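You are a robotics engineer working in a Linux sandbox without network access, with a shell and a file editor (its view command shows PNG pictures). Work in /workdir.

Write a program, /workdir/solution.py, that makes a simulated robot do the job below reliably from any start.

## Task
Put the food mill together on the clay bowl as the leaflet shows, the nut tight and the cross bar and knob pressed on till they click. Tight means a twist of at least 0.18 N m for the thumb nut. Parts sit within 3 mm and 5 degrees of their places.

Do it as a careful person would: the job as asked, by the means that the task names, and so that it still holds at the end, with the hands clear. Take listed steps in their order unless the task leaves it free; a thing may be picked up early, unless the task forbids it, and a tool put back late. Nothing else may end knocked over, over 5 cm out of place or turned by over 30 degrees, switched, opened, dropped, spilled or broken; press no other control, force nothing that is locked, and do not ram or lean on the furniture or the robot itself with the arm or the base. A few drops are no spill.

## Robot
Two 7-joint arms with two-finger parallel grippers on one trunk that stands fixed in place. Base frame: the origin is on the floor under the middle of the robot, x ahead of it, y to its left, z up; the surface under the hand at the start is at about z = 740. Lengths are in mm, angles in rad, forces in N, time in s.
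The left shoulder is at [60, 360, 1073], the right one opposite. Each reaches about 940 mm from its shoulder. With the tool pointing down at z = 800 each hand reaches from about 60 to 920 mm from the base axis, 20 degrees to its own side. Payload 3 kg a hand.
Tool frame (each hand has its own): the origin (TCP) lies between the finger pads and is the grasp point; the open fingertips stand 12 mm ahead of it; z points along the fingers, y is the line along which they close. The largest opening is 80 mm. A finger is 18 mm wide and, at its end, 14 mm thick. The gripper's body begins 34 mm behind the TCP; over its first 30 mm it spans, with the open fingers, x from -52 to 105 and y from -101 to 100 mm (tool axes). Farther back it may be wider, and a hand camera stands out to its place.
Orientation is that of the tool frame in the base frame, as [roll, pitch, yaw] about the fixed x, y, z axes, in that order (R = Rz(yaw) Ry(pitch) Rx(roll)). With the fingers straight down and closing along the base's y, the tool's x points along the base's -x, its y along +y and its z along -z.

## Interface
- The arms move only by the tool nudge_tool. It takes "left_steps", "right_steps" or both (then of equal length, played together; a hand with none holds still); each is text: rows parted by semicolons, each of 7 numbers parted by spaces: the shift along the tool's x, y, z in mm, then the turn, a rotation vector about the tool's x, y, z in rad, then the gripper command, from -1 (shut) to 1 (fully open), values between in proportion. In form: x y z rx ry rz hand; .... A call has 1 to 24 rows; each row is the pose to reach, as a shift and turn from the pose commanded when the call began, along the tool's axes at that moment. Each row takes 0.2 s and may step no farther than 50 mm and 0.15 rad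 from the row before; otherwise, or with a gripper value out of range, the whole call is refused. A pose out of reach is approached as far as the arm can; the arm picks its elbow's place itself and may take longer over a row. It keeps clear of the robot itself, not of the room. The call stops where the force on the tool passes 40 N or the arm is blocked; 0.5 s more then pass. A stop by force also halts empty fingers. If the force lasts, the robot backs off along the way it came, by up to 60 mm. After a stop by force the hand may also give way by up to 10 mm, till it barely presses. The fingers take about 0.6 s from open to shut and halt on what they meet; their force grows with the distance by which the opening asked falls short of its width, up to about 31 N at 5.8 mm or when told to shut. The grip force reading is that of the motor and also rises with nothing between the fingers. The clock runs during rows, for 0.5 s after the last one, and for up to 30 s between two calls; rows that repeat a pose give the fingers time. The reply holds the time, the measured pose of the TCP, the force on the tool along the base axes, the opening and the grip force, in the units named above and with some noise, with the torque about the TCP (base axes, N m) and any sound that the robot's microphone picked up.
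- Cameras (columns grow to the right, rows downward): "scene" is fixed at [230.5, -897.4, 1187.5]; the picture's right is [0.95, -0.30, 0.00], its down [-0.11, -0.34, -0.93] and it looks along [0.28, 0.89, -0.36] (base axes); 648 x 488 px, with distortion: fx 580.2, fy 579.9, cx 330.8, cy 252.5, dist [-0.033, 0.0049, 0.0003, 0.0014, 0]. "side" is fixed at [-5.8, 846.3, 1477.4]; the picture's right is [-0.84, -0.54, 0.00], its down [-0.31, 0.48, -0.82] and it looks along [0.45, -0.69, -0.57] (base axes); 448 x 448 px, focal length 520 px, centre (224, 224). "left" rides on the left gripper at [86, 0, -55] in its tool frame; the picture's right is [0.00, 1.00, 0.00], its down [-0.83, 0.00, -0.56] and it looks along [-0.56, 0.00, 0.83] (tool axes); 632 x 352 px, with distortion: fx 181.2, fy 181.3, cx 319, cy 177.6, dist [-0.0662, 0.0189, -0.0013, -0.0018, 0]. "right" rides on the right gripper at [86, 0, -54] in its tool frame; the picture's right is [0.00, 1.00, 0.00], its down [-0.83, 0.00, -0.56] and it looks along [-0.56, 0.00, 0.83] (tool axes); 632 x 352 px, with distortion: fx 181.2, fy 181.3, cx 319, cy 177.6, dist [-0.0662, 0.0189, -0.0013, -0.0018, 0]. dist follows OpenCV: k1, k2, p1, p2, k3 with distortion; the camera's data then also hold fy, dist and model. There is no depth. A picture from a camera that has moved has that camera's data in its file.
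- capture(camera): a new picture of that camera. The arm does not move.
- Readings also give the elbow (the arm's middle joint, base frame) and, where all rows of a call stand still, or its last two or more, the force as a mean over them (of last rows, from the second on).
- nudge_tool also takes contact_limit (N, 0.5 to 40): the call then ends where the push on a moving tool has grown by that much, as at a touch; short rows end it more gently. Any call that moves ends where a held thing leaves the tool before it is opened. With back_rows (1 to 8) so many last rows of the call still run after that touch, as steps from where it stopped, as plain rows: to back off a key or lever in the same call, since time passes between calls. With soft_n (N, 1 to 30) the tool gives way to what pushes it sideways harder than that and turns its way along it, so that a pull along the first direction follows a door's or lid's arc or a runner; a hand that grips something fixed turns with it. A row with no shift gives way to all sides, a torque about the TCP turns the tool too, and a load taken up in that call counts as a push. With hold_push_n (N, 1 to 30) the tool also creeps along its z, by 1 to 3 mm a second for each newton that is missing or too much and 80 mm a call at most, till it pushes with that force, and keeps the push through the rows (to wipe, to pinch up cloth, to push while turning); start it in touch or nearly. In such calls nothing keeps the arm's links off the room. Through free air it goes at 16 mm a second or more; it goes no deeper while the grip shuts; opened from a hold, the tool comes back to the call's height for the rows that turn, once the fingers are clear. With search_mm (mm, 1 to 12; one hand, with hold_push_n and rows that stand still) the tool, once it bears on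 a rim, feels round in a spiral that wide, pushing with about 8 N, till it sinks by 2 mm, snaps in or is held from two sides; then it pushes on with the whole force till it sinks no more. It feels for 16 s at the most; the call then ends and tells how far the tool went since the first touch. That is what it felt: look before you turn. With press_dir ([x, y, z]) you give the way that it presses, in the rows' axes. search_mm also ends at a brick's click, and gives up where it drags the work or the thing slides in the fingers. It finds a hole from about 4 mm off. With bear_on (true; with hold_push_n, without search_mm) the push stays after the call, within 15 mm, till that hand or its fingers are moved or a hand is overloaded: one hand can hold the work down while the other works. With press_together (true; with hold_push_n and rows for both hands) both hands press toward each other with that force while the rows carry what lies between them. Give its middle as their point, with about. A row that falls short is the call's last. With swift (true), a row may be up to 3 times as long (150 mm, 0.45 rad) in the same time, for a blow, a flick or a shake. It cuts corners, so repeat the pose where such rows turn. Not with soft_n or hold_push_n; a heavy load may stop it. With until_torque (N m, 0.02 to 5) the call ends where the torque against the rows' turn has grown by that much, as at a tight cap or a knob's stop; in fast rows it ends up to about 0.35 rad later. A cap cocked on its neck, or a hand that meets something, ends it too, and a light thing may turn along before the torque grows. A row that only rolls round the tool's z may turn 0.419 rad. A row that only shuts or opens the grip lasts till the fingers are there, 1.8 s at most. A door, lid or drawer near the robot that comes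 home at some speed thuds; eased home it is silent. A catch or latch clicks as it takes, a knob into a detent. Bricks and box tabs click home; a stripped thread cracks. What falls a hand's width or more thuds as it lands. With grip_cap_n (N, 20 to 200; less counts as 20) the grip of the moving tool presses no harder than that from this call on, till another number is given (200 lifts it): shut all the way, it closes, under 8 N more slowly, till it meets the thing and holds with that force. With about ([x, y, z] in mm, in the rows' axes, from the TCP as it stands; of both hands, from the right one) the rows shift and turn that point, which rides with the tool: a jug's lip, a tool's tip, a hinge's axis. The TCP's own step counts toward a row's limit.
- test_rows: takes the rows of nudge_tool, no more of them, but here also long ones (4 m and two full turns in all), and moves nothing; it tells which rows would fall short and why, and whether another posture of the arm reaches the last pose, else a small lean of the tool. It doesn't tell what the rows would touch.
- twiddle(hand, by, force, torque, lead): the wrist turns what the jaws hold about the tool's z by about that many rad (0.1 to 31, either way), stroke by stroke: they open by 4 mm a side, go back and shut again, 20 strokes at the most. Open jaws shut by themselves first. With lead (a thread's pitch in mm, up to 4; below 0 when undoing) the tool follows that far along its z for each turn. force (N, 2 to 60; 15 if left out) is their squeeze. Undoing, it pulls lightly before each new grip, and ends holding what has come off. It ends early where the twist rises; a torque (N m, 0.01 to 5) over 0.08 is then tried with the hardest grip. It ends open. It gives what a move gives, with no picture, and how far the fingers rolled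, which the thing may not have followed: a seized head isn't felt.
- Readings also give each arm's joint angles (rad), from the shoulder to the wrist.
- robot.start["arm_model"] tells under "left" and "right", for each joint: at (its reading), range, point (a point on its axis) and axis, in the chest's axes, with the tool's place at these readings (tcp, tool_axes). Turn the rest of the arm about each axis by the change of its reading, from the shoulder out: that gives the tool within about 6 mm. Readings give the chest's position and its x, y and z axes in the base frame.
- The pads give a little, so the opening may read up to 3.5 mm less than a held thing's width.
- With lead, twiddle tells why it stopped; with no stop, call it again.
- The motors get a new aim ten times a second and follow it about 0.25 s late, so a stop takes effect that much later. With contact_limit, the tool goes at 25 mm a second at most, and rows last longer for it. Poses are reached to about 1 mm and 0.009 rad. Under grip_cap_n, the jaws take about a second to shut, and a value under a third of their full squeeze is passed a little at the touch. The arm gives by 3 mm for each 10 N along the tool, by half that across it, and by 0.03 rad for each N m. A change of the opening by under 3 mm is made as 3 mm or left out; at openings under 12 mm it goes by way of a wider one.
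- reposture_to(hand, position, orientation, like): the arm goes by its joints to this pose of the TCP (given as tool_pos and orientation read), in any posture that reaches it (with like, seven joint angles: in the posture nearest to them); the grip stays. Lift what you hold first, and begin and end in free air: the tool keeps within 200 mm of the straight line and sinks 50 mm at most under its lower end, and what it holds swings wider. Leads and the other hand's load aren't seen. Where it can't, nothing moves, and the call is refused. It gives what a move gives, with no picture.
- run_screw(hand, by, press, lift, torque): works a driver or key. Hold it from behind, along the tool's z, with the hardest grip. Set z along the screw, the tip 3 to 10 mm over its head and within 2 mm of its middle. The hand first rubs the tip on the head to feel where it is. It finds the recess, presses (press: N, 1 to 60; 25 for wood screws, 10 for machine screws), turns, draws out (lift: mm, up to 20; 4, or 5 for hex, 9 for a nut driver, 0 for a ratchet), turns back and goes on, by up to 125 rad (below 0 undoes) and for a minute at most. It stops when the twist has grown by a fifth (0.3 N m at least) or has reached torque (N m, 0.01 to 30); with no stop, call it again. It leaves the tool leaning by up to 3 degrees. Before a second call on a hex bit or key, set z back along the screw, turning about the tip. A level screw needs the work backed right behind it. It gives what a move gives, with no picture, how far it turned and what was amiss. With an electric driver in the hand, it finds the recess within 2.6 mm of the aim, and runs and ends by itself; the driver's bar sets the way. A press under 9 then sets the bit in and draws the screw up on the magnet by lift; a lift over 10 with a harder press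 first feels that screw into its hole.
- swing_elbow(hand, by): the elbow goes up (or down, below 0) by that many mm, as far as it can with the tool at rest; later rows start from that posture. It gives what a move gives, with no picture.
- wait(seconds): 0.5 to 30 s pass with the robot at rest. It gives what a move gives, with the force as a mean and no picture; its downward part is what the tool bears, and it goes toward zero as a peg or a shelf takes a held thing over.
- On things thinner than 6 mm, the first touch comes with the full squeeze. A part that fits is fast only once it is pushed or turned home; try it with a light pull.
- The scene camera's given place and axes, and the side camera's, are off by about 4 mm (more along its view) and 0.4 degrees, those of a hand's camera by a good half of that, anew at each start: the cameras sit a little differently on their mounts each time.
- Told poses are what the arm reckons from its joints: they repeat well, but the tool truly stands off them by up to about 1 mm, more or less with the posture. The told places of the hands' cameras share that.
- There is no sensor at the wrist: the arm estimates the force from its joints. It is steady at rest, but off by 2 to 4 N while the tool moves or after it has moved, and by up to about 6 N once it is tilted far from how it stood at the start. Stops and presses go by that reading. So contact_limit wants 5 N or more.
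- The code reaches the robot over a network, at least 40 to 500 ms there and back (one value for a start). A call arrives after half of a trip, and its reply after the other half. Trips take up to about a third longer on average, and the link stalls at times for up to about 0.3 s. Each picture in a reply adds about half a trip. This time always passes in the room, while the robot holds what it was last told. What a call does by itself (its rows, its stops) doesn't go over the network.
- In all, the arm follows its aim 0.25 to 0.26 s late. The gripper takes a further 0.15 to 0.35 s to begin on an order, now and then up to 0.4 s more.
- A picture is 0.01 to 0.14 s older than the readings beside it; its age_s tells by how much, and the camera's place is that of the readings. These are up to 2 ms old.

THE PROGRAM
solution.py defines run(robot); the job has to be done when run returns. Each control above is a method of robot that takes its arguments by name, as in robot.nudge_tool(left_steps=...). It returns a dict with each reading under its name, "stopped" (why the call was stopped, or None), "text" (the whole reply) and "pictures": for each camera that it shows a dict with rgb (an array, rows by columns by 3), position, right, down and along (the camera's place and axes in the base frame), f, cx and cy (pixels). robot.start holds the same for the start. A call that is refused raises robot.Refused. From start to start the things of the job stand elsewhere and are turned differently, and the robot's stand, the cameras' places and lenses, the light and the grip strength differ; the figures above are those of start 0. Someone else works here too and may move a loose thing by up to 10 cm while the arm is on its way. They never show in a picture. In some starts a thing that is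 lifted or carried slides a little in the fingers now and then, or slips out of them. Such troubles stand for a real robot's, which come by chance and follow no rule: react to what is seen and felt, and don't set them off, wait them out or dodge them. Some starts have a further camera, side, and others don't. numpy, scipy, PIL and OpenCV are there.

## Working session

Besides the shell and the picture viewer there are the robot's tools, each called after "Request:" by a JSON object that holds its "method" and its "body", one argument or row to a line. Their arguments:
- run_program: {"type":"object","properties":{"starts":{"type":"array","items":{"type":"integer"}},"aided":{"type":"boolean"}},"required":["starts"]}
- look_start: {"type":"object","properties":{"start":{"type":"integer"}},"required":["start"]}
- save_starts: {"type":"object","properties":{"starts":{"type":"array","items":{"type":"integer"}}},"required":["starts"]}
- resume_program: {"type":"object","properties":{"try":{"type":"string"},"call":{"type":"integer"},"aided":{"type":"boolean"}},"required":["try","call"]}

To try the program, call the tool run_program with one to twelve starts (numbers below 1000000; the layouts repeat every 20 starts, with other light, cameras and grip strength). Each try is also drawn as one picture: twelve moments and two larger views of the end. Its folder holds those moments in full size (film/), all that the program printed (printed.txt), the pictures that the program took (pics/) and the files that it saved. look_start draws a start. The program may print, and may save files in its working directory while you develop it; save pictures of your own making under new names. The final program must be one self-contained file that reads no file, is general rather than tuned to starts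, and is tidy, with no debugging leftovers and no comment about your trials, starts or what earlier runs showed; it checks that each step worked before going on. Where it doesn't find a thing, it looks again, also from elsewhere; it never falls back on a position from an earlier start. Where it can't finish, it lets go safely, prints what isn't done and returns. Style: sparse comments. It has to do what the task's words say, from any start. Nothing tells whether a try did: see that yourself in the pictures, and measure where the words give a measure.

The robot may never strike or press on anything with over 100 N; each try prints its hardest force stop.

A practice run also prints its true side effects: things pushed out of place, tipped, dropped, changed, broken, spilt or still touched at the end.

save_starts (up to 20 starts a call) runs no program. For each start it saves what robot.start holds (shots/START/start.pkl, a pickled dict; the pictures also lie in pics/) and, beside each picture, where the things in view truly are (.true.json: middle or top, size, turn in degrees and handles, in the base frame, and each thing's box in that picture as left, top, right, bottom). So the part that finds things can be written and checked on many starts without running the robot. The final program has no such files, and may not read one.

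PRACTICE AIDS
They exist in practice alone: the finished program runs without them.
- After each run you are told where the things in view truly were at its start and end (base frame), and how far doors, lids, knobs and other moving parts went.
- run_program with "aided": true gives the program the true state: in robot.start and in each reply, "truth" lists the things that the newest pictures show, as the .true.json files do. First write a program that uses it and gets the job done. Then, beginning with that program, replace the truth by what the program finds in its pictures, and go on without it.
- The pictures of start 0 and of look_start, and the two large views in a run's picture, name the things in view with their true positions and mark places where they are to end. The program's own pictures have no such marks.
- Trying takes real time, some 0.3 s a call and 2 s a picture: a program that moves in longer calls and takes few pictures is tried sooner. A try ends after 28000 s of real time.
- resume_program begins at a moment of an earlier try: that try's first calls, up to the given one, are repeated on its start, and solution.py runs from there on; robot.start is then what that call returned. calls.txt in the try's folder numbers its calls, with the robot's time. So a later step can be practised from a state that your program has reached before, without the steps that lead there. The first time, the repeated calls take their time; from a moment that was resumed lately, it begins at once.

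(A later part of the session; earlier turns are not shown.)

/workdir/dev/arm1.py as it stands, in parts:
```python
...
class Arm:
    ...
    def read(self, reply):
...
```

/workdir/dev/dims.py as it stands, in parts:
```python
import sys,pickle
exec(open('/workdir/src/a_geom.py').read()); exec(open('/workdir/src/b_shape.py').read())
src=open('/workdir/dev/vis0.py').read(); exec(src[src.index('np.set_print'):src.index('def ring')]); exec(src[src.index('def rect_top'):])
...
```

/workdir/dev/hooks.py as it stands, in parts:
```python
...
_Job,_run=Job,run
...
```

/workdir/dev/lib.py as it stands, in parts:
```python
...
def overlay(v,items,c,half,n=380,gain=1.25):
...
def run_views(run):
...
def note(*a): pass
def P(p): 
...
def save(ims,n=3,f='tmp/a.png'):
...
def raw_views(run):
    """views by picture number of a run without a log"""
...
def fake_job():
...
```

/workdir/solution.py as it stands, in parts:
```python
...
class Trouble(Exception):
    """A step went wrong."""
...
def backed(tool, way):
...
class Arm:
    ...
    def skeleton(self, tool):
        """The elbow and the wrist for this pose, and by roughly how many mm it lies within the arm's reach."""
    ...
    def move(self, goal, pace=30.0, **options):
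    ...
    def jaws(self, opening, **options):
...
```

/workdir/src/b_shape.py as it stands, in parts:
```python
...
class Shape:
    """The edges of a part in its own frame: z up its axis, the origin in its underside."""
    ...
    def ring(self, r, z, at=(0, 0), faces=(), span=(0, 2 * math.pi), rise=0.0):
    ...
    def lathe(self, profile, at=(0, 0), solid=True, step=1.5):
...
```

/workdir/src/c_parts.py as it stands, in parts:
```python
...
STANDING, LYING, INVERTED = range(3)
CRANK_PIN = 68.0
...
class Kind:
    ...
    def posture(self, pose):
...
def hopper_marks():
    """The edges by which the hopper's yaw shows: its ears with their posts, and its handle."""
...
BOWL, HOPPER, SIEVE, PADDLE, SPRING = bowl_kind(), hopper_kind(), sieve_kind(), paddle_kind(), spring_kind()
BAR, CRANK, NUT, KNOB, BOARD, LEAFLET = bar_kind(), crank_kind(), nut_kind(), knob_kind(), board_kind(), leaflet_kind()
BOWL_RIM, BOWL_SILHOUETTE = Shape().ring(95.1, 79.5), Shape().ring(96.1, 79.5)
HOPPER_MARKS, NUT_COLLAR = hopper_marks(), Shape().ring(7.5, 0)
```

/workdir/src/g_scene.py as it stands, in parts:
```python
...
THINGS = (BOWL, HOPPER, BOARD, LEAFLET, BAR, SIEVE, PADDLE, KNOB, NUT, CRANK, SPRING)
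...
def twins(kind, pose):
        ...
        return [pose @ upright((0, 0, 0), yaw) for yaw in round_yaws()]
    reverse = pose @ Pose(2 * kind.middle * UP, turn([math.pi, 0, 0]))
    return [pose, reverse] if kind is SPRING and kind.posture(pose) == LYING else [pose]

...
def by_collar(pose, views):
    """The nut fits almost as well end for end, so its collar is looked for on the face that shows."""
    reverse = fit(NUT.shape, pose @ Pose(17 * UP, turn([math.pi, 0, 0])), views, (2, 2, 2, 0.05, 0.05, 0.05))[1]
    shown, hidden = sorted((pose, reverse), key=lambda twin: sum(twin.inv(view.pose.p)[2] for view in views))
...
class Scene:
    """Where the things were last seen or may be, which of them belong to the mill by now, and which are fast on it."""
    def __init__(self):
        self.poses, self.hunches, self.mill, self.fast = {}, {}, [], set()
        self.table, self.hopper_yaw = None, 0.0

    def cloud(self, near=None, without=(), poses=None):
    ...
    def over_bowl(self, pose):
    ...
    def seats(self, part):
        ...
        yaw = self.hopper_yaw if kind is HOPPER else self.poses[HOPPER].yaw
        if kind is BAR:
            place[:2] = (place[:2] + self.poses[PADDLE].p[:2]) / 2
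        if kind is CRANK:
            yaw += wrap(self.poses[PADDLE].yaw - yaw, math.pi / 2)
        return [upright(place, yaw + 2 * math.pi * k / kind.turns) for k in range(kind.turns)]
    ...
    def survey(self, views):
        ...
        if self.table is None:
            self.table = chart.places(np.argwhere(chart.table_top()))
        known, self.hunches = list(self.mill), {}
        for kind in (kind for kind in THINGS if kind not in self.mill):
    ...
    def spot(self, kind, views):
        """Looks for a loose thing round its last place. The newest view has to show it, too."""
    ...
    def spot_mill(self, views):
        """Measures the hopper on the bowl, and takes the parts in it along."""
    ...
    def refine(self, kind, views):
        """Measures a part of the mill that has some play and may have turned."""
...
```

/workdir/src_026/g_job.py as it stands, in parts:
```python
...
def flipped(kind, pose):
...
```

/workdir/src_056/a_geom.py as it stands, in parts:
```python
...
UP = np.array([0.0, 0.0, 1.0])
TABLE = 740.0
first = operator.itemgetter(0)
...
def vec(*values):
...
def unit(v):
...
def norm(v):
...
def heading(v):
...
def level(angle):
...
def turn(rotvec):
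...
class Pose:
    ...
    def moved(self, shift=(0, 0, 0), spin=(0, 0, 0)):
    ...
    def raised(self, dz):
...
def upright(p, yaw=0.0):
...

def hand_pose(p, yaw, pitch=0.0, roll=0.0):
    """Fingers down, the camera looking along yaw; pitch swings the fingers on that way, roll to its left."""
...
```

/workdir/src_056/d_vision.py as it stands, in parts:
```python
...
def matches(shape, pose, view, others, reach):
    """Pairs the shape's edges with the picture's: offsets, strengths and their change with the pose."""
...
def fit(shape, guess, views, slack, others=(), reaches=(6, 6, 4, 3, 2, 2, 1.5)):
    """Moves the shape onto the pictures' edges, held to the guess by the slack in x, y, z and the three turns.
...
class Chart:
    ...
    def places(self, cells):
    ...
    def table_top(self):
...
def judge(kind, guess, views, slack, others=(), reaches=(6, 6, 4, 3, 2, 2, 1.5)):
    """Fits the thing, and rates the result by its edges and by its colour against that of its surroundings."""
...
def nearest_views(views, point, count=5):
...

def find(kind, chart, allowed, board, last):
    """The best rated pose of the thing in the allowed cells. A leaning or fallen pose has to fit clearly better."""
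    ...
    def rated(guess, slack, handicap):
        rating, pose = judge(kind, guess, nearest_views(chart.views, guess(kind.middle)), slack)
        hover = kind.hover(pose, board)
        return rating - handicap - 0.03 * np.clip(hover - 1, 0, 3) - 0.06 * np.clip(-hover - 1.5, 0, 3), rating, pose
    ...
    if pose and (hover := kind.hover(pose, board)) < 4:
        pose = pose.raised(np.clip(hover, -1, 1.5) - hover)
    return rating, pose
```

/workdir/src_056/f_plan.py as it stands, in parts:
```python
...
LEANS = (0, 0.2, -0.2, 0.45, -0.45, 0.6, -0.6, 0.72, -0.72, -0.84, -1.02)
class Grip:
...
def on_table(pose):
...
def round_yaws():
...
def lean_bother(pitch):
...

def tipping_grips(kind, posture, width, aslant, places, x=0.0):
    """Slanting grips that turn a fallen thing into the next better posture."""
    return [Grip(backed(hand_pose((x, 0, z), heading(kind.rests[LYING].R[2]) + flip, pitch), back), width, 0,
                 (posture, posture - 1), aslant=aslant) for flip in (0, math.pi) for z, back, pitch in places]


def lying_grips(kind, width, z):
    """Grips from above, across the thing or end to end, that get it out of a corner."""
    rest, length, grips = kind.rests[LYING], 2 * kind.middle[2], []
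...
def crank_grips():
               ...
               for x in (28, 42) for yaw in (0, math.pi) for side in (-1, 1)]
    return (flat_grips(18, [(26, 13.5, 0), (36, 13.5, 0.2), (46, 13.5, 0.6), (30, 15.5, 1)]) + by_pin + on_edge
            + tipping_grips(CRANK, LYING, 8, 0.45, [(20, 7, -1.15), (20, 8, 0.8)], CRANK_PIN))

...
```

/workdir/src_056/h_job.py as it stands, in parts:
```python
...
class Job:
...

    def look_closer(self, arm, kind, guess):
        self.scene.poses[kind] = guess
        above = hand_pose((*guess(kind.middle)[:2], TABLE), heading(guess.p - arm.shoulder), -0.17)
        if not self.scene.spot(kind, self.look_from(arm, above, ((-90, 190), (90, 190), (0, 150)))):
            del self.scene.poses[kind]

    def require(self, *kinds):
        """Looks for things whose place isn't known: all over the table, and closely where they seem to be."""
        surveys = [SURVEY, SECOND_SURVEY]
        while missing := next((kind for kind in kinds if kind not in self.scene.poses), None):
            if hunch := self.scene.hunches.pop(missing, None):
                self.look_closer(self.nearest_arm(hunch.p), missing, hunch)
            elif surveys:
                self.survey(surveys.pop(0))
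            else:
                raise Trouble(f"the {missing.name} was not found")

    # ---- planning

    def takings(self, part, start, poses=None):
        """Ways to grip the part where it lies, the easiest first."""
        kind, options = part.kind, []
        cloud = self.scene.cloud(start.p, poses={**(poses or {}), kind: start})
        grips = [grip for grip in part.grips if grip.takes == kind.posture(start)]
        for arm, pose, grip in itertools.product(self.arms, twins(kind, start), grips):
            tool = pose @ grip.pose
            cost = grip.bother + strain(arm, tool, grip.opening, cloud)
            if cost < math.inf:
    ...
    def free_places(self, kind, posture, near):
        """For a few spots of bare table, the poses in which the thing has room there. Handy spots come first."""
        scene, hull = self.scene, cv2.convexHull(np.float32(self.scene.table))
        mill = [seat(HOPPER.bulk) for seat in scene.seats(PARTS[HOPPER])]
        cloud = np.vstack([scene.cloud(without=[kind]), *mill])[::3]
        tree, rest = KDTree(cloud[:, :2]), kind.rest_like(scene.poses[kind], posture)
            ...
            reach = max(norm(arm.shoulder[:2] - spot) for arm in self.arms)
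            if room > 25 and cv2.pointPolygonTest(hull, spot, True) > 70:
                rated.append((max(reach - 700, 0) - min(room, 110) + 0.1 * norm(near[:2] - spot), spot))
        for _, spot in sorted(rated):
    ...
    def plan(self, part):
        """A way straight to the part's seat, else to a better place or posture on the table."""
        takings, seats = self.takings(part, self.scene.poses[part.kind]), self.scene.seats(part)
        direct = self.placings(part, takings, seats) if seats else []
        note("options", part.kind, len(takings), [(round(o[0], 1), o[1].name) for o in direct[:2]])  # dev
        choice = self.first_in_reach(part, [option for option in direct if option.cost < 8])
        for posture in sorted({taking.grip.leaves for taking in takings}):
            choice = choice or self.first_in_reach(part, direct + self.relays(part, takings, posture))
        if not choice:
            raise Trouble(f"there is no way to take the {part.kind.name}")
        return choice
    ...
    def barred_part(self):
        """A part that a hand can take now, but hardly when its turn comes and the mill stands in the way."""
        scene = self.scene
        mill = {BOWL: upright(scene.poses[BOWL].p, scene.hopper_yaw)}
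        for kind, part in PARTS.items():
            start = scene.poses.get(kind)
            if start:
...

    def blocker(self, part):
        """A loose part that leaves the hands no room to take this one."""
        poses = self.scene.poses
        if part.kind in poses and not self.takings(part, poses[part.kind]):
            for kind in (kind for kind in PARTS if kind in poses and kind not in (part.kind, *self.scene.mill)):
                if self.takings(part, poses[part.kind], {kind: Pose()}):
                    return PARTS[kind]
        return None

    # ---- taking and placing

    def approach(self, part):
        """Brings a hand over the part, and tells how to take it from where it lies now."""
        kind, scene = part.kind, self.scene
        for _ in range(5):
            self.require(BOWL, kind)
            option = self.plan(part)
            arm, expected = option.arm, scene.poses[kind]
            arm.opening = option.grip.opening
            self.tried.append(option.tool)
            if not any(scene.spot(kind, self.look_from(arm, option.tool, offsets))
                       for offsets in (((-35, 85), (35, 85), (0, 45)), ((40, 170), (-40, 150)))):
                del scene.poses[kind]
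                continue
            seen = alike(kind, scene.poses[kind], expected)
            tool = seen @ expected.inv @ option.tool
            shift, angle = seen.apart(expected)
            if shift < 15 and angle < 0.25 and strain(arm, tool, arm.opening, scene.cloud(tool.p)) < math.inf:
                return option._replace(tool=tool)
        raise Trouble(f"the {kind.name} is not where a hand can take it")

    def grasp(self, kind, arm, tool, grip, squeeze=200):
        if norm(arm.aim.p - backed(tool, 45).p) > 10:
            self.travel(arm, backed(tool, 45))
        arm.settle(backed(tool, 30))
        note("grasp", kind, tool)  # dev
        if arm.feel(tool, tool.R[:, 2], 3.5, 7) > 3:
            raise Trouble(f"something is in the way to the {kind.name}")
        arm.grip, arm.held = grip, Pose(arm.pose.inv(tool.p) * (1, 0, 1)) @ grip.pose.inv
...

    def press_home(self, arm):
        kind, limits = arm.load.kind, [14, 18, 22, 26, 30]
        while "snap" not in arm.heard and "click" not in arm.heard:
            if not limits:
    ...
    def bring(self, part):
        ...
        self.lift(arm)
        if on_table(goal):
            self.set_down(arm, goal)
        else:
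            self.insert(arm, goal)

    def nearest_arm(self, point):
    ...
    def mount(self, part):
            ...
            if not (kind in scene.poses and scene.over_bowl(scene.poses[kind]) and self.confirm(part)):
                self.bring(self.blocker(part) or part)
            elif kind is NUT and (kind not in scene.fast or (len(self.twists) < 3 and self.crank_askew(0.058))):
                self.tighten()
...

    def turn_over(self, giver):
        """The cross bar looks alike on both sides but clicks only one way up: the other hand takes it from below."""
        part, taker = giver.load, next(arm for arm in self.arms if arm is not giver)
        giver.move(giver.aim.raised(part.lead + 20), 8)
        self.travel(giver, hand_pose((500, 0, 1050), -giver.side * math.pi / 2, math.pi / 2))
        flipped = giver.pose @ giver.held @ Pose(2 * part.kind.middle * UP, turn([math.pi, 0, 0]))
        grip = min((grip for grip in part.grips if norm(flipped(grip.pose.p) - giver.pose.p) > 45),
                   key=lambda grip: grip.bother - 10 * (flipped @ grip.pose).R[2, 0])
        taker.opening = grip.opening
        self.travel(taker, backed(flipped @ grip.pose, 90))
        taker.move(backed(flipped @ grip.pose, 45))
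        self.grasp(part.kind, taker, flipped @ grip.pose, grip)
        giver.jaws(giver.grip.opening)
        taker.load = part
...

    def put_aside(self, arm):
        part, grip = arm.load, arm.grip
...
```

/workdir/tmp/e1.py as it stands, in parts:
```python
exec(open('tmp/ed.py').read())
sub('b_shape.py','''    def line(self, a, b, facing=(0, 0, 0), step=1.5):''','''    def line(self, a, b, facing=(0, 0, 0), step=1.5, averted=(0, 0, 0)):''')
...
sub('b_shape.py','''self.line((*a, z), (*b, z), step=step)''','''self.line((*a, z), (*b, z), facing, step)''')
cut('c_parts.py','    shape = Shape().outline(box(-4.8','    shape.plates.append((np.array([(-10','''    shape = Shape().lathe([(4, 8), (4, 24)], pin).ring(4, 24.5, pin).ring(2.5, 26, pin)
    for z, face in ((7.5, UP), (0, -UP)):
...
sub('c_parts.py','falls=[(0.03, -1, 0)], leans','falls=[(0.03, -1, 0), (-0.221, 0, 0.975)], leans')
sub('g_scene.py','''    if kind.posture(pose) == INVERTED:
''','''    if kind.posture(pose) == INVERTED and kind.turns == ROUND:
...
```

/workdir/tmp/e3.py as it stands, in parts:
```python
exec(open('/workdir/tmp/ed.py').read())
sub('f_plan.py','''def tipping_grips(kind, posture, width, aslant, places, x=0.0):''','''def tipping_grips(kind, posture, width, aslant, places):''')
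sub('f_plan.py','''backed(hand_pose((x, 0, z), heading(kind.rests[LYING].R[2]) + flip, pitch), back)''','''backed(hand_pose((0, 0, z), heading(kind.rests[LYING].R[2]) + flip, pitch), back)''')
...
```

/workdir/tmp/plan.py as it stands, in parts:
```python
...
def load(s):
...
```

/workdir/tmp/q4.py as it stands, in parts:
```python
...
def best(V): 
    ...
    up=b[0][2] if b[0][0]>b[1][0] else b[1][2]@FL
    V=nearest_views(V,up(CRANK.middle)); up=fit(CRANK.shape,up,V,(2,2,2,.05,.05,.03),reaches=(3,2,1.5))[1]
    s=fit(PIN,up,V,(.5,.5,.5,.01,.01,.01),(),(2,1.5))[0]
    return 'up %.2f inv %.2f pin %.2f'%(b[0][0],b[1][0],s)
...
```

```bash
cd /workdir && cat > tmp/q5.py <<'E'
exec(open('tmp/q4.py').read().split("if sys.argv[1]")[0])
ims=[]
def show(V,tag):
    b=[max([j for j in J if j[1]==q],key=first,default=(0,q,None)) for q in (0,2)]; J.clear()
    up=b[1][2]@FL; up=fit(CRANK.shape,up,V,(2,2,2,.05,.05,.03),reaches=(3,2,1.5))
    print(tag,P(b[0][2]),P(b[1][2]),'%.2f'%up[0],P(up[1]),[round(fit(PIN,up[1],[v],(.5,.5,.5,.01,.01,.01),(),(2,1.5))[0],2) for v in V])
    for v in V: ims.append(overlay(v,[(PIN,up[1])],up[1]((60,0,12)),30,260))
for run,n in (('033_start55',208),('031_start35',182),('032_start47',279)):
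    E=run_views(run); S=int(run.split('start')[1])%20
    es=[e for e in E if e['n']<=n][-3:]
    V=[e['v'] for e in es]; T=es[-1]['T']['crank']; sc=Scene(); PO,sc.table=pickle.load(open(f'tmp/scene{S}.pkl','rb'))
    sc.poses={BOARD:Pose(*PO['board'])}; B[0]=sc.poses[BOARD]; sc.poses[CRANK]=upright((*T['centre'][:2],TABLE))
    sc.spot(CRANK,V); show(V,run)
view,N=raw_views('056_start111'); sc=Scene()
PO,sc.table=pickle.load(open('tmp/scene111.pkl','rb')); sc.poses={k:Pose(*PO[k.name]) for k in THINGS}; B[0]=sc.poses[BOARD]
for ns in ((368,371,373),(463,465,467),(343,345,347)):
    V=[view(n,31) for n in ns]; t=V[-1].tool; sc.poses[CRANK]=upright((*t.p[:2],TABLE)); sc.spot(CRANK,V); show(V,ns)
save(ims,6)
E
python3 tmp/q5.py
```

```text
033_start55 (567.0 -389.2 744.6 y-16.9 t11.5) (566.2 -388.8 751.3 y163.5 t167.3) 0.52 (567.5 -389.2 744.2 y-16.7 t11.9) [0.19, 0.14, 0.28]
031_start35 (566.7 -389.3 745.4 y-16.7 t11.2) (566.0 -388.7 752.0 y163.3 t167.3) 0.57 (567.0 -389.4 745.1 y-16.6 t11.5) [0.32, 0.35, 0.29]
032_start47 (456.7 -186.7 742.1 y39.2 t7.6) (455.7 -186.7 749.5 y150.8 t172.2) 0.55 (456.7 -186.7 742.1 y39.2 t7.6) [0.19, 0.23, 0.4]
(368, 371, 373) (292.8 -38.7 743.2 y-97.1 t12.9) (293.0 -37.1 750.5 y82.8 t167.1) 0.55 (292.8 -38.7 743.1 y-97.1 t13.0) [0.19, 0.19, 0.06]
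(463, 465, 467) (309.2 294.8 742.7 y-29.1 t15.0) (307.8 296.1 750.0 y151.4 t166.9) 0.57 (309.3 295.1 742.4 y-29.0 t14.2) [0.06, 0.24, 0.12]
(343, 345, 347) (293.4 -39.0 742.8 y-96.3 t14.0) (292.8 -37.3 750.1 y83.8 t167.1) 0.56 (292.9 -39.1 742.6 y-96.8 t13.4) [0.04, 0.17, 0.03]
```

View /workdir/tmp/a.png

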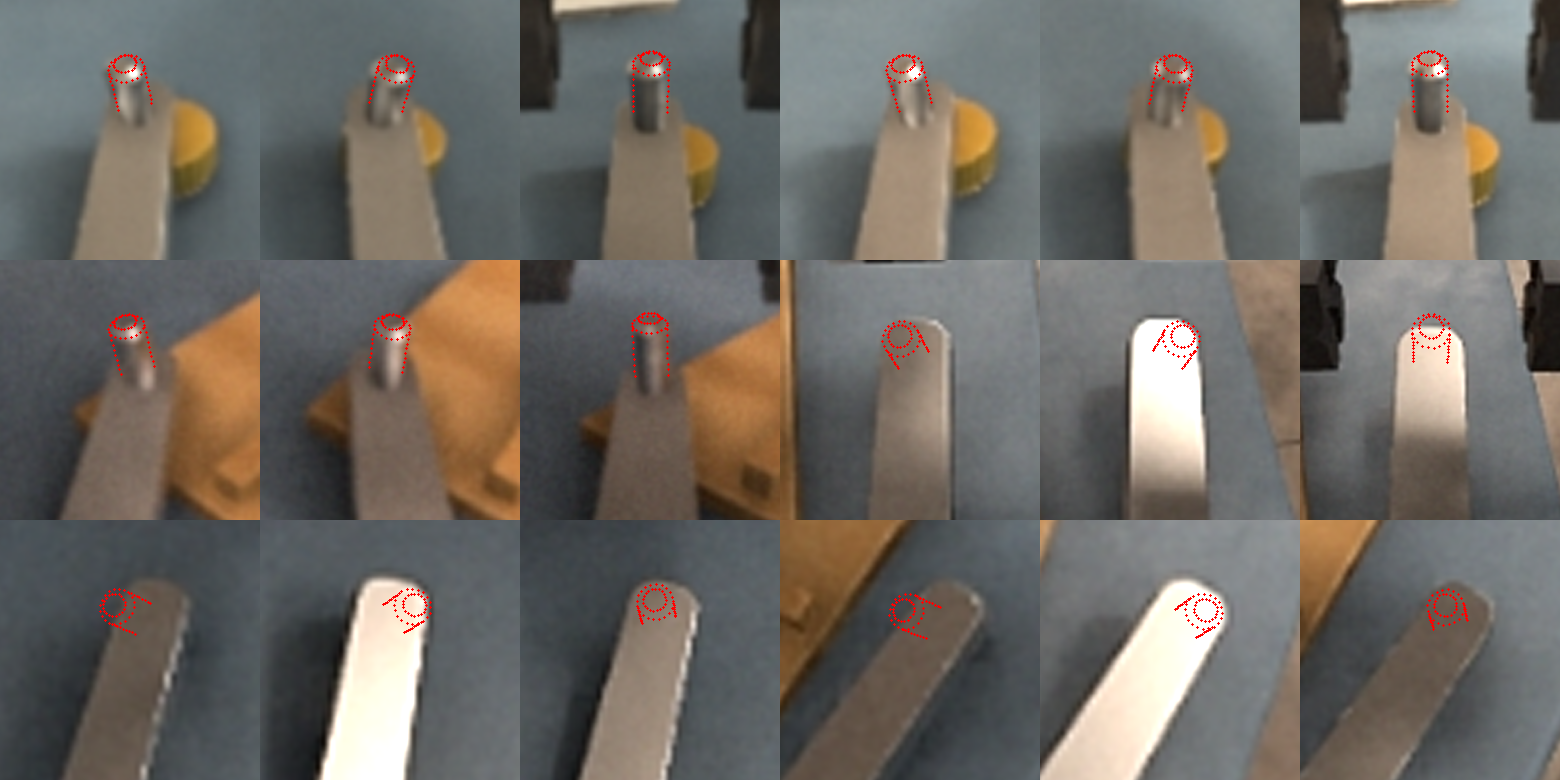

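```bash
cd /workdir && python3 - <<'E'
s=open('tmp/q4.py').read()
a=s.index("    s=fit(PIN"); b=s.index("if sys.argv[1]")
s=s[:a]+'''    F=Shape().lathe([(4,8),(4,13)],(CRANK_PIN,0)).ring(4,7.5,(CRANK_PIN,0))
    G=Shape().lathe([(4,8),(4,13)],(CRANK_PIN,0),solid=False).ring(3.5,7.5,(CRANK_PIN,0))
    o=[np.concatenate([matches(f,up,v,(),r)[1] for v in V]).mean() for f in (F,G) for r in (1.5,2.5)]
    return 'up %.2f inv %.2f pin %s'%(b[0][0],b[1][0],np.round(o,2))
'''+s[b:]
s=s.replace("up=fit(CRANK.shape,up,V,(2,2,2,.05,.05,.03),reaches=(3,2,1.5))[1]","pass")
open('tmp/q4b.py','w').write(s)
E
(python3 tmp/q4b.py 0 > tmp/o1.txt 2>&1 & python3 tmp/q4b.py 1 > tmp/o2.txt 2>&1; wait); cat tmp/o1.txt tmp/o2.txt
```

```text
(327, 329, 331) True up 1.03 inv 0.63 pin [0.98 0.98 0.73 0.78]
(343, 345, 347) True up 0.85 inv 1.01 pin [0.04 0.07 0.04 0.06]
(356, 358, 360) True up 0.76 inv 0.98 pin [0.09 0.1  0.04 0.06]
(368, 371, 373) True up 0.83 inv 0.99 pin [0.03 0.1  0.04 0.07]
(463, 465, 467) True up 0.88 inv 1.01 pin [0.08 0.2  0.04 0.17]
(472, 474, 476) True up 0.84 inv 1.05 pin [0.03 0.05 0.02 0.02]
(605, 607, 610) True up 0.87 inv 1.08 pin [0.02 0.02 0.01 0.01]
(745, 747, 749) True up 0.46 inv 0.83 pin [0.02 0.03 0.02 0.03]
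(801, 803, 805) True up 0.89 inv 1.00 pin [0.07 0.14 0.08 0.11]
(842, 844, 846) True up 0.80 inv 0.95 pin [0.03 0.04 0.01 0.03]
(1062, 1064, 1066) True up 1.06 inv 0.84 pin [0.7  0.7  0.54 0.56]
434 up 0.51 inv 0.72 pin [0.06 0.27 0.13 0.32]
713 up 0.52 inv 0.74 pin [0.13 0.41 0.14 0.44]
35 up 0.90 inv 0.94 pin [0.65 0.8  0.68 0.78]
34 up 0.87 inv 0.77 pin [0.57 0.88 0.5  0.74]
30 up 0.78 inv 0.72 pin [0.64 0.77 0.57 0.68]
29 up 0.85 inv 0.65 pin [0.64 0.83 0.52 0.78]
27 up 0.83 inv 0.65 pin [0.78 0.88 0.65 0.79]
22 up 0.71 inv 0.46 pin [0.25 0.45 0.23 0.42]
25 up 0.95 inv 0.78 pin [0.86 0.86 0.66 0.69]
031_start35 182 True 12 up 0.83 inv 0.98 pin [0.53 0.68 0.38 0.49]
033_start55 208 True 12 up 0.83 inv 0.94 pin [0.57 0.66 0.43 0.53]
052_start95 210 True 12 up 0.85 inv 0.95 pin [0.63 0.72 0.46 0.58]
052_start94 209 True 9 up 0.92 inv 0.82 pin [0.81 0.91 0.59 0.64]
052_start92 261 True 0 up 1.03 inv 0.79 pin [0.81 0.84 0.71 0.72]
052_start93 201 True 0 up 1.01 inv 0.79 pin [0.8  0.83 0.57 0.59]
050_start114 244 True 9 up 0.97 inv 0.82 pin [0.85 0.87 0.64 0.66]
050_start87 314 True 7 up 0.91 inv 0.81 pin [0.66 0.66 0.53 0.56]
050_start87 323 True 7 up 0.92 inv 0.77 pin [0.54 0.56 0.38 0.41]
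050_start87 339 True 90 up 0.43 inv 0.47 pin [0.19 0.26 0.15 0.22]
033_start49 209 True 8 up 0.96 inv 0.83 pin [0.58 0.63 0.45 0.49]
032_start47 270 True 7 up 0.82 inv 0.80 pin [0.54 0.57 0.43 0.56]
032_start47 279 True 7 up 0.84 inv 0.70 pin [0.56 0.65 0.41 0.46]
037_start45 200 True 0 up 1.09 inv 0.89 pin [0.88 0.9  0.72 0.79]
037_start50 232 True 0 up 1.03 inv 0.81 pin [0.6  0.69 0.51 0.57]
039_start62 30 True 0 up 0.68 inv 0.53 pin [0.35 0.38 0.26 0.32]
039_start62 252 True 0 up 1.01 inv 0.78 pin [0.96 0.96 0.67 0.67]
048_start82 30 True 0 up 0.92 inv 0.85 pin [0.62 0.7  0.47 0.57]
048_start82 43 True 0 up 0.97 inv 0.77 pin [0.68 0.71 0.54 0.63]
048_start82 51 True 0 up 0.92 inv 0.86 pin [0.68 0.72 0.46 0.5 ]
```

```bash
cd /workdir && cat > tmp/e2.py <<'E'
exec(open('tmp/ed.py').read())
# crank upside down
sub('c_parts.py','''HOPPER_MARKS, NUT_COLLAR = hopper_marks(), Shape().ring(7.5, 0)
''','''HOPPER_MARKS, NUT_COLLAR = hopper_marks(), Shape().ring(7.5, 0)
PIN_FOOT = Shape().lathe([(4, 8), (4, 13)], (CRANK_PIN, 0)).ring(4, 7.5, (CRANK_PIN, 0))
''')
sub('a_geom.py','''def hand_pose(''','''def flipped(pose, height):
    """The pose of a thing that high when it is turned over in its place."""
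    return pose @ Pose(height * UP, turn([math.pi, 0, 0]))


def hand_pose(''')
sub('g_scene.py','''reverse = pose @ Pose(2 * kind.middle * UP, turn([math.pi, 0, 0]))''','''reverse = flipped(pose, 2 * kind.middle[2])''')
sub('g_scene.py','''pose @ Pose(17 * UP, turn([math.pi, 0, 0]))''','''flipped(pose, 17)''')
sub('d_vision.py','''def find(kind,''','''def pin_shows(pose, views):
    """A crank that is propped up has the outline of one that is upside down, but its pin is on top."""
    strength = np.concatenate([matches(PIN_FOOT, pose, view, (), 1.5)[1] for view in views])
    return strength.sum() > 0.22 * len(strength)


def find(kind,''')
sub('d_vision.py','''        rating, pose = judge(kind, guess, nearest_views(chart.views, guess(kind.middle)), slack)
''','''        views = nearest_views(chart.views, guess(kind.middle))
        rating, pose = judge(kind, guess, views, slack)
        if kind is CRANK and kind.posture(pose) == INVERTED and pin_shows(flipped(pose, 7.5), views):
            rating = 0.0
''')
cut('f_plan.py','def tipping_grips','def lying_grips','''def tipping_grips(kind, posture, width, aslant, places, x=0.0):
    """Slanting grips that turn a fallen thing into the next better posture."""
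    return [Grip(backed(hand_pose((x, 0, z), heading(rest.R[2]) + flip, pitch), back), width, 0,
                 (posture, posture - 1), aslant=aslant)
            for rest in (kind.rests[LYING], *kind.leans) for flip in (0, math.pi) for z, back, pitch in places]


''')
sub('f_plan.py','''    return (flat_grips(18, [(26, 13.5, 0), (36, 13.5, 0.2), (46, 13.5, 0.6), (30, 15.5, 1)]) + by_pin + on_edge
            + tipping_grips(CRANK, LYING, 8, 0.45, [(20, 7, -1.15), (20, 8, 0.8)], CRANK_PIN))''',
'''    upside_down = [Grip(hand_pose((CRANK_PIN, 0, 0), yaw, math.pi + pitch), 17, lean_bother(pitch), (INVERTED,) * 2)
                   for yaw in (0, math.pi) for pitch in LEANS[:5]]
    return (flat_grips(18, [(26, 13.5, 0), (36, 13.5, 0.2), (46, 13.5, 0.6), (30, 15.5, 1)]) + by_pin + on_edge
            + tipping_grips(CRANK, LYING, 8, 0.45, [(20, 7, -1.15), (19, 9.5, 0.8)], CRANK_PIN) + upside_down)''')
sub('h_job.py','''        """A way straight to the part's seat, else to a better place or posture on the table."""
        takings, seats = self.takings(part, self.scene.poses[part.kind]), self.scene.seats(part)
        direct = self.placings(part, takings, seats) if seats else []
''','''        """A way straight to the part's seat, else to a better place or posture on the table, else to the other hand."""
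        takings, seats = self.takings(part, self.scene.poses[part.kind]), self.scene.seats(part)
        direct = self.placings(part, takings, seats) if seats and not self.scene.out_of_place else []
''')
sub('h_job.py','''            choice = choice or self.first_in_reach(part, direct + self.relays(part, takings, posture))
''','''            choice = choice or self.first_in_reach(
                part, takings if posture == INVERTED else direct + self.relays(part, takings, posture))
''')
sub('h_job.py','''        if on_table(goal):
            self.set_down(arm, goal)
        else:
            self.insert(arm, goal)
''','''        if goal is None:
            self.turn_over(arm)
            self.clear_hands()
        elif on_table(goal):
            self.set_down(arm, goal)
        else:
            self.insert(arm, goal)

    def fetch(self, part):
        """Brings the part a step nearer to its seat, or gets out of the way what bars it."""
        scene = self.scene
        self.require(part.kind)
        start = scene.poses[part.kind]
        if scene.out_of_place and self.takings(part, start, scene.mill_moved(-scene.dragged)):
            self.drag_mill(-scene.dragged)
        elif self.takings(part, start):
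            self.bring(part)
        elif blocker := self.blocker(part):
            self.bring(blocker)
        else:
            self.drag_mill(self.way_off(part))
            self.bring(part)
''')
sub('h_job.py','''                self.bring(self.blocker(part) or part)
''','''                self.fetch(part)
''')
cut('h_job.py','    def blocker(self','    # ---- taking and placing','''    def blocker(self, part):
        """The loose part without which a hand would have room to take this one."""
        poses = self.scene.poses
        for kind in (kind for kind in PARTS if kind in poses and kind not in (part.kind, *self.scene.mill)):
            if self.takings(part, poses[part.kind], {kind: Pose()}):
                return PARTS[kind]
        return None

    def draggings(self, shift):
        """Grips on the hopper's wall by which the mill can be slid that way, the straightest first."""
        hopper, options = self.scene.poses[HOPPER], []
        cloud = self.scene.cloud(hopper.p, poses=self.scene.mill_moved(shift))
        for taking in self.takings(PARTS[HOPPER], hopper):
            along = unit((taking.tool.p - hopper.p) * (1, 1, 0)) @ unit(shift)
            cost = strain(taking.arm, taking.tool.moved(shift), taking.grip.opening, cloud) - along - 12 * abs(along)
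            if cost < math.inf and abs(along) > 0.7:
                options.append(taking._replace(cost=taking.cost + cost + 13))
        return sorted(options, key=first)

    def way_off(self, part):
        """A short way for the mill, over bare table, after which a hand has room to take the part."""
        scene, start, rated = self.scene, self.scene.poses[part.kind], []
        if scene.mill and not scene.over_bowl(start):
            bowl, bulk = scene.poses[BOWL].p, scene.cloud(without=set(THINGS) - set(scene.mill))[::3]
            others, away = KDTree(scene.cloud(without=(part.kind, *scene.mill))), heading(bowl - start.p)
            for way, skew in itertools.product((50, 80, 110), np.linspace(-1.2, 1.2, 7)):
                shift = way * level(away + skew)
                room = min(others.query(bulk + share * shift)[0].min() for share in (0.33, 0.67, 1))
                if room > 8 and scene.within_table(bowl + shift) > 100:
                    steps = self.draggings(shift), self.takings(part, start, scene.mill_moved(shift))
                    if all(steps):
                        rated.append((way / 30 + sum(options[0].cost for options in steps), shift))
        note("ways off", part.kind, sorted(rated, key=first)[:3])  # dev
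        if not rated:
            raise Trouble(f"there is no room to take the {part.kind.name}")
        return min(rated, key=first)[1]

''')
sub('h_job.py','''                if kind is BAR:
                    self.turn_over(arm)
''','''                if kind is BAR:
                    arm.held = flipped(arm.held, 2 * kind.middle[2])
                    self.turn_over(arm)
''')
sub('h_job.py','''    def press_home(self, arm):
''','''    def press_home(self, arm):
        """The cross bar looks alike on both sides, but clicks only one way up."""
''')
cut('h_job.py','    def turn_over(','        giver.jaws(giver.grip','''    def turn_over(self, giver):
        """The part hangs upside down in the fingers, so the other hand takes it from below."""
        part, taker = giver.load, next(arm for arm in self.arms if arm is not giver)
        giver.move(giver.aim.raised(part.lead + 20), 8)
        self.travel(giver, hand_pose((500, 0, 1050), -giver.side * math.pi / 2, math.pi / 2))
        pose = giver.pose @ giver.held
        grip = min((grip for grip in part.grips if grip.takes == STANDING and norm(pose(grip.pose.p) - giver.pose.p) > 42),
                   key=lambda grip: grip.bother - 10 * (pose @ grip.pose).R[2, 0])
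        taker.opening = grip.opening
        self.travel(taker, backed(pose @ grip.pose, 90))
        taker.move(backed(pose @ grip.pose, 45))
        self.grasp(part.kind, taker, pose @ grip.pose, grip)
''')
sub('h_job.py','''        grip = min((grip for grip in part.grips if grip.takes == STANDING and norm(pose(grip.pose.p) - giver.pose.p) > 42),
                   key=lambda grip: grip.bother - 10 * (pose @ grip.pose).R[2, 0])
''','''        free = [grip for grip in part.grips if grip.takes == STANDING and norm(pose(grip.pose.p) - giver.pose.p) > 42]
        grip = min(free, key=lambda grip: grip.bother - 10 * (pose @ grip.pose).R[2, 0])
''')
sub('h_job.py','''    def put_aside(self''','''    def drag_mill(self, shift):
        """Slides the mill over the table. The hopper's legs take the bowl along."""
        scene = self.scene
        option = self.first_in_reach(PARTS[HOPPER], self.draggings(shift))
        if option is None:
            raise Trouble("no hand can slide the mill")
        _, arm, tool, grip, _ = option
        arm.opening = grip.opening
        scene.spot_mill(self.look_from(arm, Pose(scene.poses[HOPPER].p, tool.R), ((40, 190), (-40, 190))))
        before = scene.poses[HOPPER]
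        self.grasp(HOPPER, arm, before @ grip.pose, grip)
        start = arm.pose.p
        arm.move(arm.aim.moved(shift), 5, contact_limit=30)
        scene.poses.update(scene.mill_moved((arm.pose.p - start) * (1, 1, 0)))
        arm.jaws(grip.opening)
        arm.move(backed(arm.aim, 45), 12)
        scene.spot_mill(self.look_from(arm, Pose(scene.poses[HOPPER].p, tool.R), ((-40, 190), (40, 190))))
        scene.dragged += (scene.poses[HOPPER].p - before.p) * (1, 1, 0)
        note("dragged", BOWL, shift, scene.dragged, before, scene.poses[HOPPER])  # dev

    def put_aside(self''')
# free places
sub('h_job.py','''        scene, hull = self.scene, cv2.convexHull(np.float32(self.scene.table))
        mill = [seat(HOPPER.bulk) for seat in scene.seats(PARTS[HOPPER])]
''','''        scene = self.scene
        mill = [seat(HOPPER.bulk) - scene.dragged for seat in scene.seats(PARTS[HOPPER])]
        fallen = [pose.p[:2] for other, pose in scene.poses.items() if other is not kind and other.posture(pose)]
''')
sub('h_job.py','''            if room > 25 and cv2.pointPolygonTest(hull, spot, True) > 70:
''','''            if room > 25 and scene.within_table(spot) > 70 and all(math.dist(spot, p) > 170 for p in fallen):
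''')
sub('g_scene.py','''        self.table, self.hopper_yaw = None, 0.0
''','''        self.table, self.hopper_yaw, self.dragged = None, 0.0, np.zeros(3)

    @property
    def out_of_place(self):
        return norm(self.dragged) > 20

    def mill_moved(self, shift):
        return {kind: self.poses[kind].moved(shift) for kind in self.mill}

    def within_table(self, point):
        return cv2.pointPolygonTest(self.table, (float(point[0]), float(point[1])), True)
''')
sub('g_scene.py','''            self.table = chart.places(np.argwhere(chart.table_top()))
''','''            self.table = cv2.convexHull(np.float32(chart.places(np.argwhere(chart.table_top()))))[:, 0]
''')
# looking
cut('h_job.py','    def look_closer(','    # ---- planning','''    def look_closer(self, arm, kind, guess):
        """The mill hides what lies close behind it, so there a hand that can face it does the looking."""
        scene, place = self.scene, vec(*guess(kind.middle)[:2], TABLE)
        above = hand_pose(place, heading(guess.p - arm.shoulder), -0.17)
        if scene.mill and norm(inward := (scene.poses[BOWL].p - place) * (1, 1, 0)) < 170:
            facing = [hand_pose(place - 50 * unit(inward), heading(inward) + skew, -0.17) for skew in (0, -0.5, 0.5)]
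            above, arm = max(itertools.product(facing, self.arms),
                             key=lambda pair: min(pair[1].skeleton(pair[0].raised(190))[2], 40))
        scene.poses[kind] = guess
        if not scene.spot(kind, self.look_from(arm, above, ((-90, 190), (90, 190), (0, 150)))):
            del scene.poses[kind]

    def require(self, *kinds):
        """Looks for things whose place isn't known: where they seem to be, all over the table, and round the mill."""
        scene, surveys = self.scene, [SURVEY, SECOND_SURVEY]
        nooks = [upright(scene.poses[BOWL].p + 100 * level(a)) for a in round_yaws()[::5] if scene.mill]
        while missing := next((kind for kind in kinds if kind not in scene.poses), None):
            if hunch := scene.hunches.pop(missing, None):
                self.look_closer(self.nearest_arm(hunch.p), missing, hunch)
            elif surveys:
                self.survey(surveys.pop(0))
            elif nooks:
                scene.hunches[missing] = nooks.pop()
            else:
                raise Trouble(f"the {missing.name} was not found")

''')
E
python3 tmp/e2.py && python3 dev/build.py final && awk 'length>120' solution.py; cp solution_056.py solution.py
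cat > tmp/q6.py <<'E'
exec(open('dev/lib.py').read())
job=fake_job(); arm=job.arms[0]
for kind,part in PARTS.items():
    for rest in kind.rests[1:]+(kind.leans if kind is CRANK else []):
        out=[]
        for g in part.grips:
            if g.takes==kind.posture(rest) and (g.takes!=g.leaves or kind is CRANK):
                tool=(rest@g.pose).moved((500,200,0))
                if tool.R[2,2]<-.3: out.append(np.round([*clearance(arm,tool,g.opening,rest(kind.bulk)+(500,200,0)),math.degrees(math.acos(-tool.R[2,2]))],1))
        print(kind.name,kind.posture(rest),*out)
E
python3 tmp/q6.py
```

```text
2160 lines
paddle 1 [ 2.   1.6 32.3] [ 1.4 12.8 40.9]
spring 1 [ 1.8 11.7 27. ] [ 2.5 23.1 21.2] [ 1.6  9.3 44.2]
crank 1 [ 4.7 29.5  1.7] [ 4.7 29.5  1.7] [ 4.3 29.5  1.7] [ 4.3 29.5  1.7] [ 2.7 17.9 24.1] [ 2.3 10.  44.2] [ 0.8  8.5 44.3] [ 1.1 17.9 24.3]
crank 2 [ 6.  34.  12.8] [ 6.  32.   1.4] [ 6.  28.2 24.3] [ 6.  29.7 12.9] [ 6.  15.3 38.6] [ 6.  34.  12.8] [ 6.  28.1 24.3] [ 6.  32.   1.4] [ 6.  -0.3 38.6] [ 6.  29.7 12.9]
crank 1 [ 4.7 29.5  1.7] [ 4.7 29.5  1.7] [ 4.3 29.5  1.7] [ 4.3 29.5  1.7] [ 0.8  8.5 44.3] [ 1.1 17.9 24.3] [ 2.7 17.9 24.1] [ 2.3 10.  44.2]
nut 1 [ 3.1 13.  27. ] [ 2.6 10.3 44.2]
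nut 2 [ 2.8 12.5 27. ] [ 3.2 10.8 44.2] [ 2.8 12.5 27. ] [ 3.2 10.8 44.2]
knob 1 [ 5.5 16.5 26.4] [ 4.3  9.4 46.4]
knob 2 [ 5.5 21.6 31. ] [ 5.1 22.2 45.4] [ 5.5 21.6 31. ] [ 5.1 22.2 45.4]
```

```bash
cd /workdir && cat > tmp/e3.py <<'E'
exec(open('tmp/ed.py').read())
sub('d_vision.py','np.clip(hover, -1, 1.5)','np.clip(hover, -1 if pose.tilt < 0.7 else 0, 1.5)')
sub('f_plan.py','(19, 9.5, 0.8)','(19.5, 8.8, 0.8)')
E
python3 tmp/e3.py
cat > dev/res109.py <<'E'
def resumed(job,xy,yaw,n):
    sc=job.scene; pose={BOWL:upright((*xy,TABLE),yaw)}
    for kind,part in list(PARTS.items())[:n]: pose[kind]=pose[part.base]@part.seat
    sc.poses=dict(pose); sc.mill=list(pose); sc.hopper_yaw=yaw; sc.fast={BAR}&set(pose)
    for a in job.arms: a.posture=vec(0,-.16,0,2.14,0,1.16,0)
    job.arms.sort(key=lambda a: a.parked); job.park(job.arms[0]); job.arms.sort(key=lambda a: a.name)
def assemble(self):
    S=int(os.getcwd().split('start')[1])
    n=resumed(self,*{109:((531,155),-1.555,6),111:((509,87),1.571,5)}[S])
    self.survey(); self.scene.refine(PADDLE,self.look_from(self.arms[0],hand_pose(self.scene.poses[PADDLE].p+74*UP,0),((40,90),(-40,90))))
    for part in list(PARTS.values())[len(self.scene.mill)-1:]:
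        self.persist(self.mount,part)
        if S==111: break
    for step in (self.align_crank, self.centre_mill, self.clear_hands)[2*(S==111):]: self.persist(step)
import os
_Job.assemble=assemble
E
python3 dev/build.py dev dev/hooks.py dev/res109.py; sed -n 305,316p runs/056_start109/calls.txt; grep -n capture runs/056_start111/calls.txt | sed -n 72,82p; python3 - <<'E'
import glob
F=sorted(int(f.split('/')[-1].split('_')[0]) for f in glob.glob('/workdir/runs/056_start111/pics/*.png') if '/000' not in f)
C=[int(l.split()[0]) for l in open('/workdir/runs/056_start111/calls.txt') if l.strip().endswith('capture')]
print([(f,c) for f,c in zip(F,C) if 325<f<365])
E
```

```text
2249 lines
305 676.0 s nudge_tool
306 680.4 s nudge_tool
307 682.1 s nudge_tool
308 687.8 s nudge_tool
309 688.1 s capture
310 690.9 s nudge_tool
311 691.3 s capture
312 693.7 s nudge_tool
313 694.1 s capture
314 700.3 s nudge_tool
315 704.2 s nudge_tool
316 704.6 s capture
284:284 634.1 s capture
286:286 636.4 s capture
288:288 638.6 s capture
299:299 668.8 s capture
301:301 671.6 s capture
303:303 674.3 s capture
311:311 706.2 s capture
313:313 708.4 s capture
315:315 710.6 s capture
323:323 743.0 s capture
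325:325 745.4 s capture
[(327, 284), (329, 286), (331, 288), (343, 299), (345, 301), (347, 303), (356, 311), (358, 313), (360, 315)]
```

Request:
{"method": "resume_program", "body": {
  "try": "056_start109",
  "call": 312,
  "aided": true
}}

```text
start 109: the program ran to its end; ended at 2025 s after 600 calls; force stops 0; side effects: none; picture: runs/057_start109/film.png
truly, at the start (base frame, mm): clay bowl middle [532.0, 156.0, 781.0], turned -175.0 degrees; mill hopper middle [633.0, 432.0, 780.0], turned -175.0 degrees; sieve disc middle [409.0, 408.0, 750.0], turned -172.0 degrees; mill paddle middle [615.0, -111.0, 786.0], turned -21.0 degrees; mill spring middle [316.0, -89.0, 757.0], turned 19.0 degrees; crank arm middle [413.0, -145.0, 764.0], turned 27.0 degrees; cross bar middle [484.0, -131.0, 759.0], turned -91.0 degrees; thumb nut middle [621.0, -250.0, 747.0], turned 135.0 degrees; crank knob middle [518.0, -330.0, 759.0], turned -56.0 degrees; wide drying board middle [443.0, -150.0, 748.0], turned -91.0 degrees; instruction leaflet middle [852.0, -241.0, 873.0], turned -89.0 degrees
truly, at the end (base frame, mm): clay bowl middle [523.0, 158.0, 781.0], turned -171.0 degrees; mill hopper middle [481.0, 163.0, 832.0], turned -96.0 degrees; sieve disc middle [523.0, 158.0, 805.0], turned 76.0 degrees; mill paddle middle [523.0, 158.0, 843.0], turned 80.0 degrees; mill spring middle [522.0, 158.0, 843.0], turned -83.0 degrees; crank arm middle [518.0, 124.0, 884.0], turned -97.0 degrees; cross bar middle [523.0, 158.0, 865.0], turned -96.0 degrees; thumb nut middle [523.0, 158.0, 887.0], turned -87.0 degrees; crank knob middle [514.0, 90.0, 898.0], turned -67.0 degrees
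The food mill stands assembled on the bowl.
cpu 200
```

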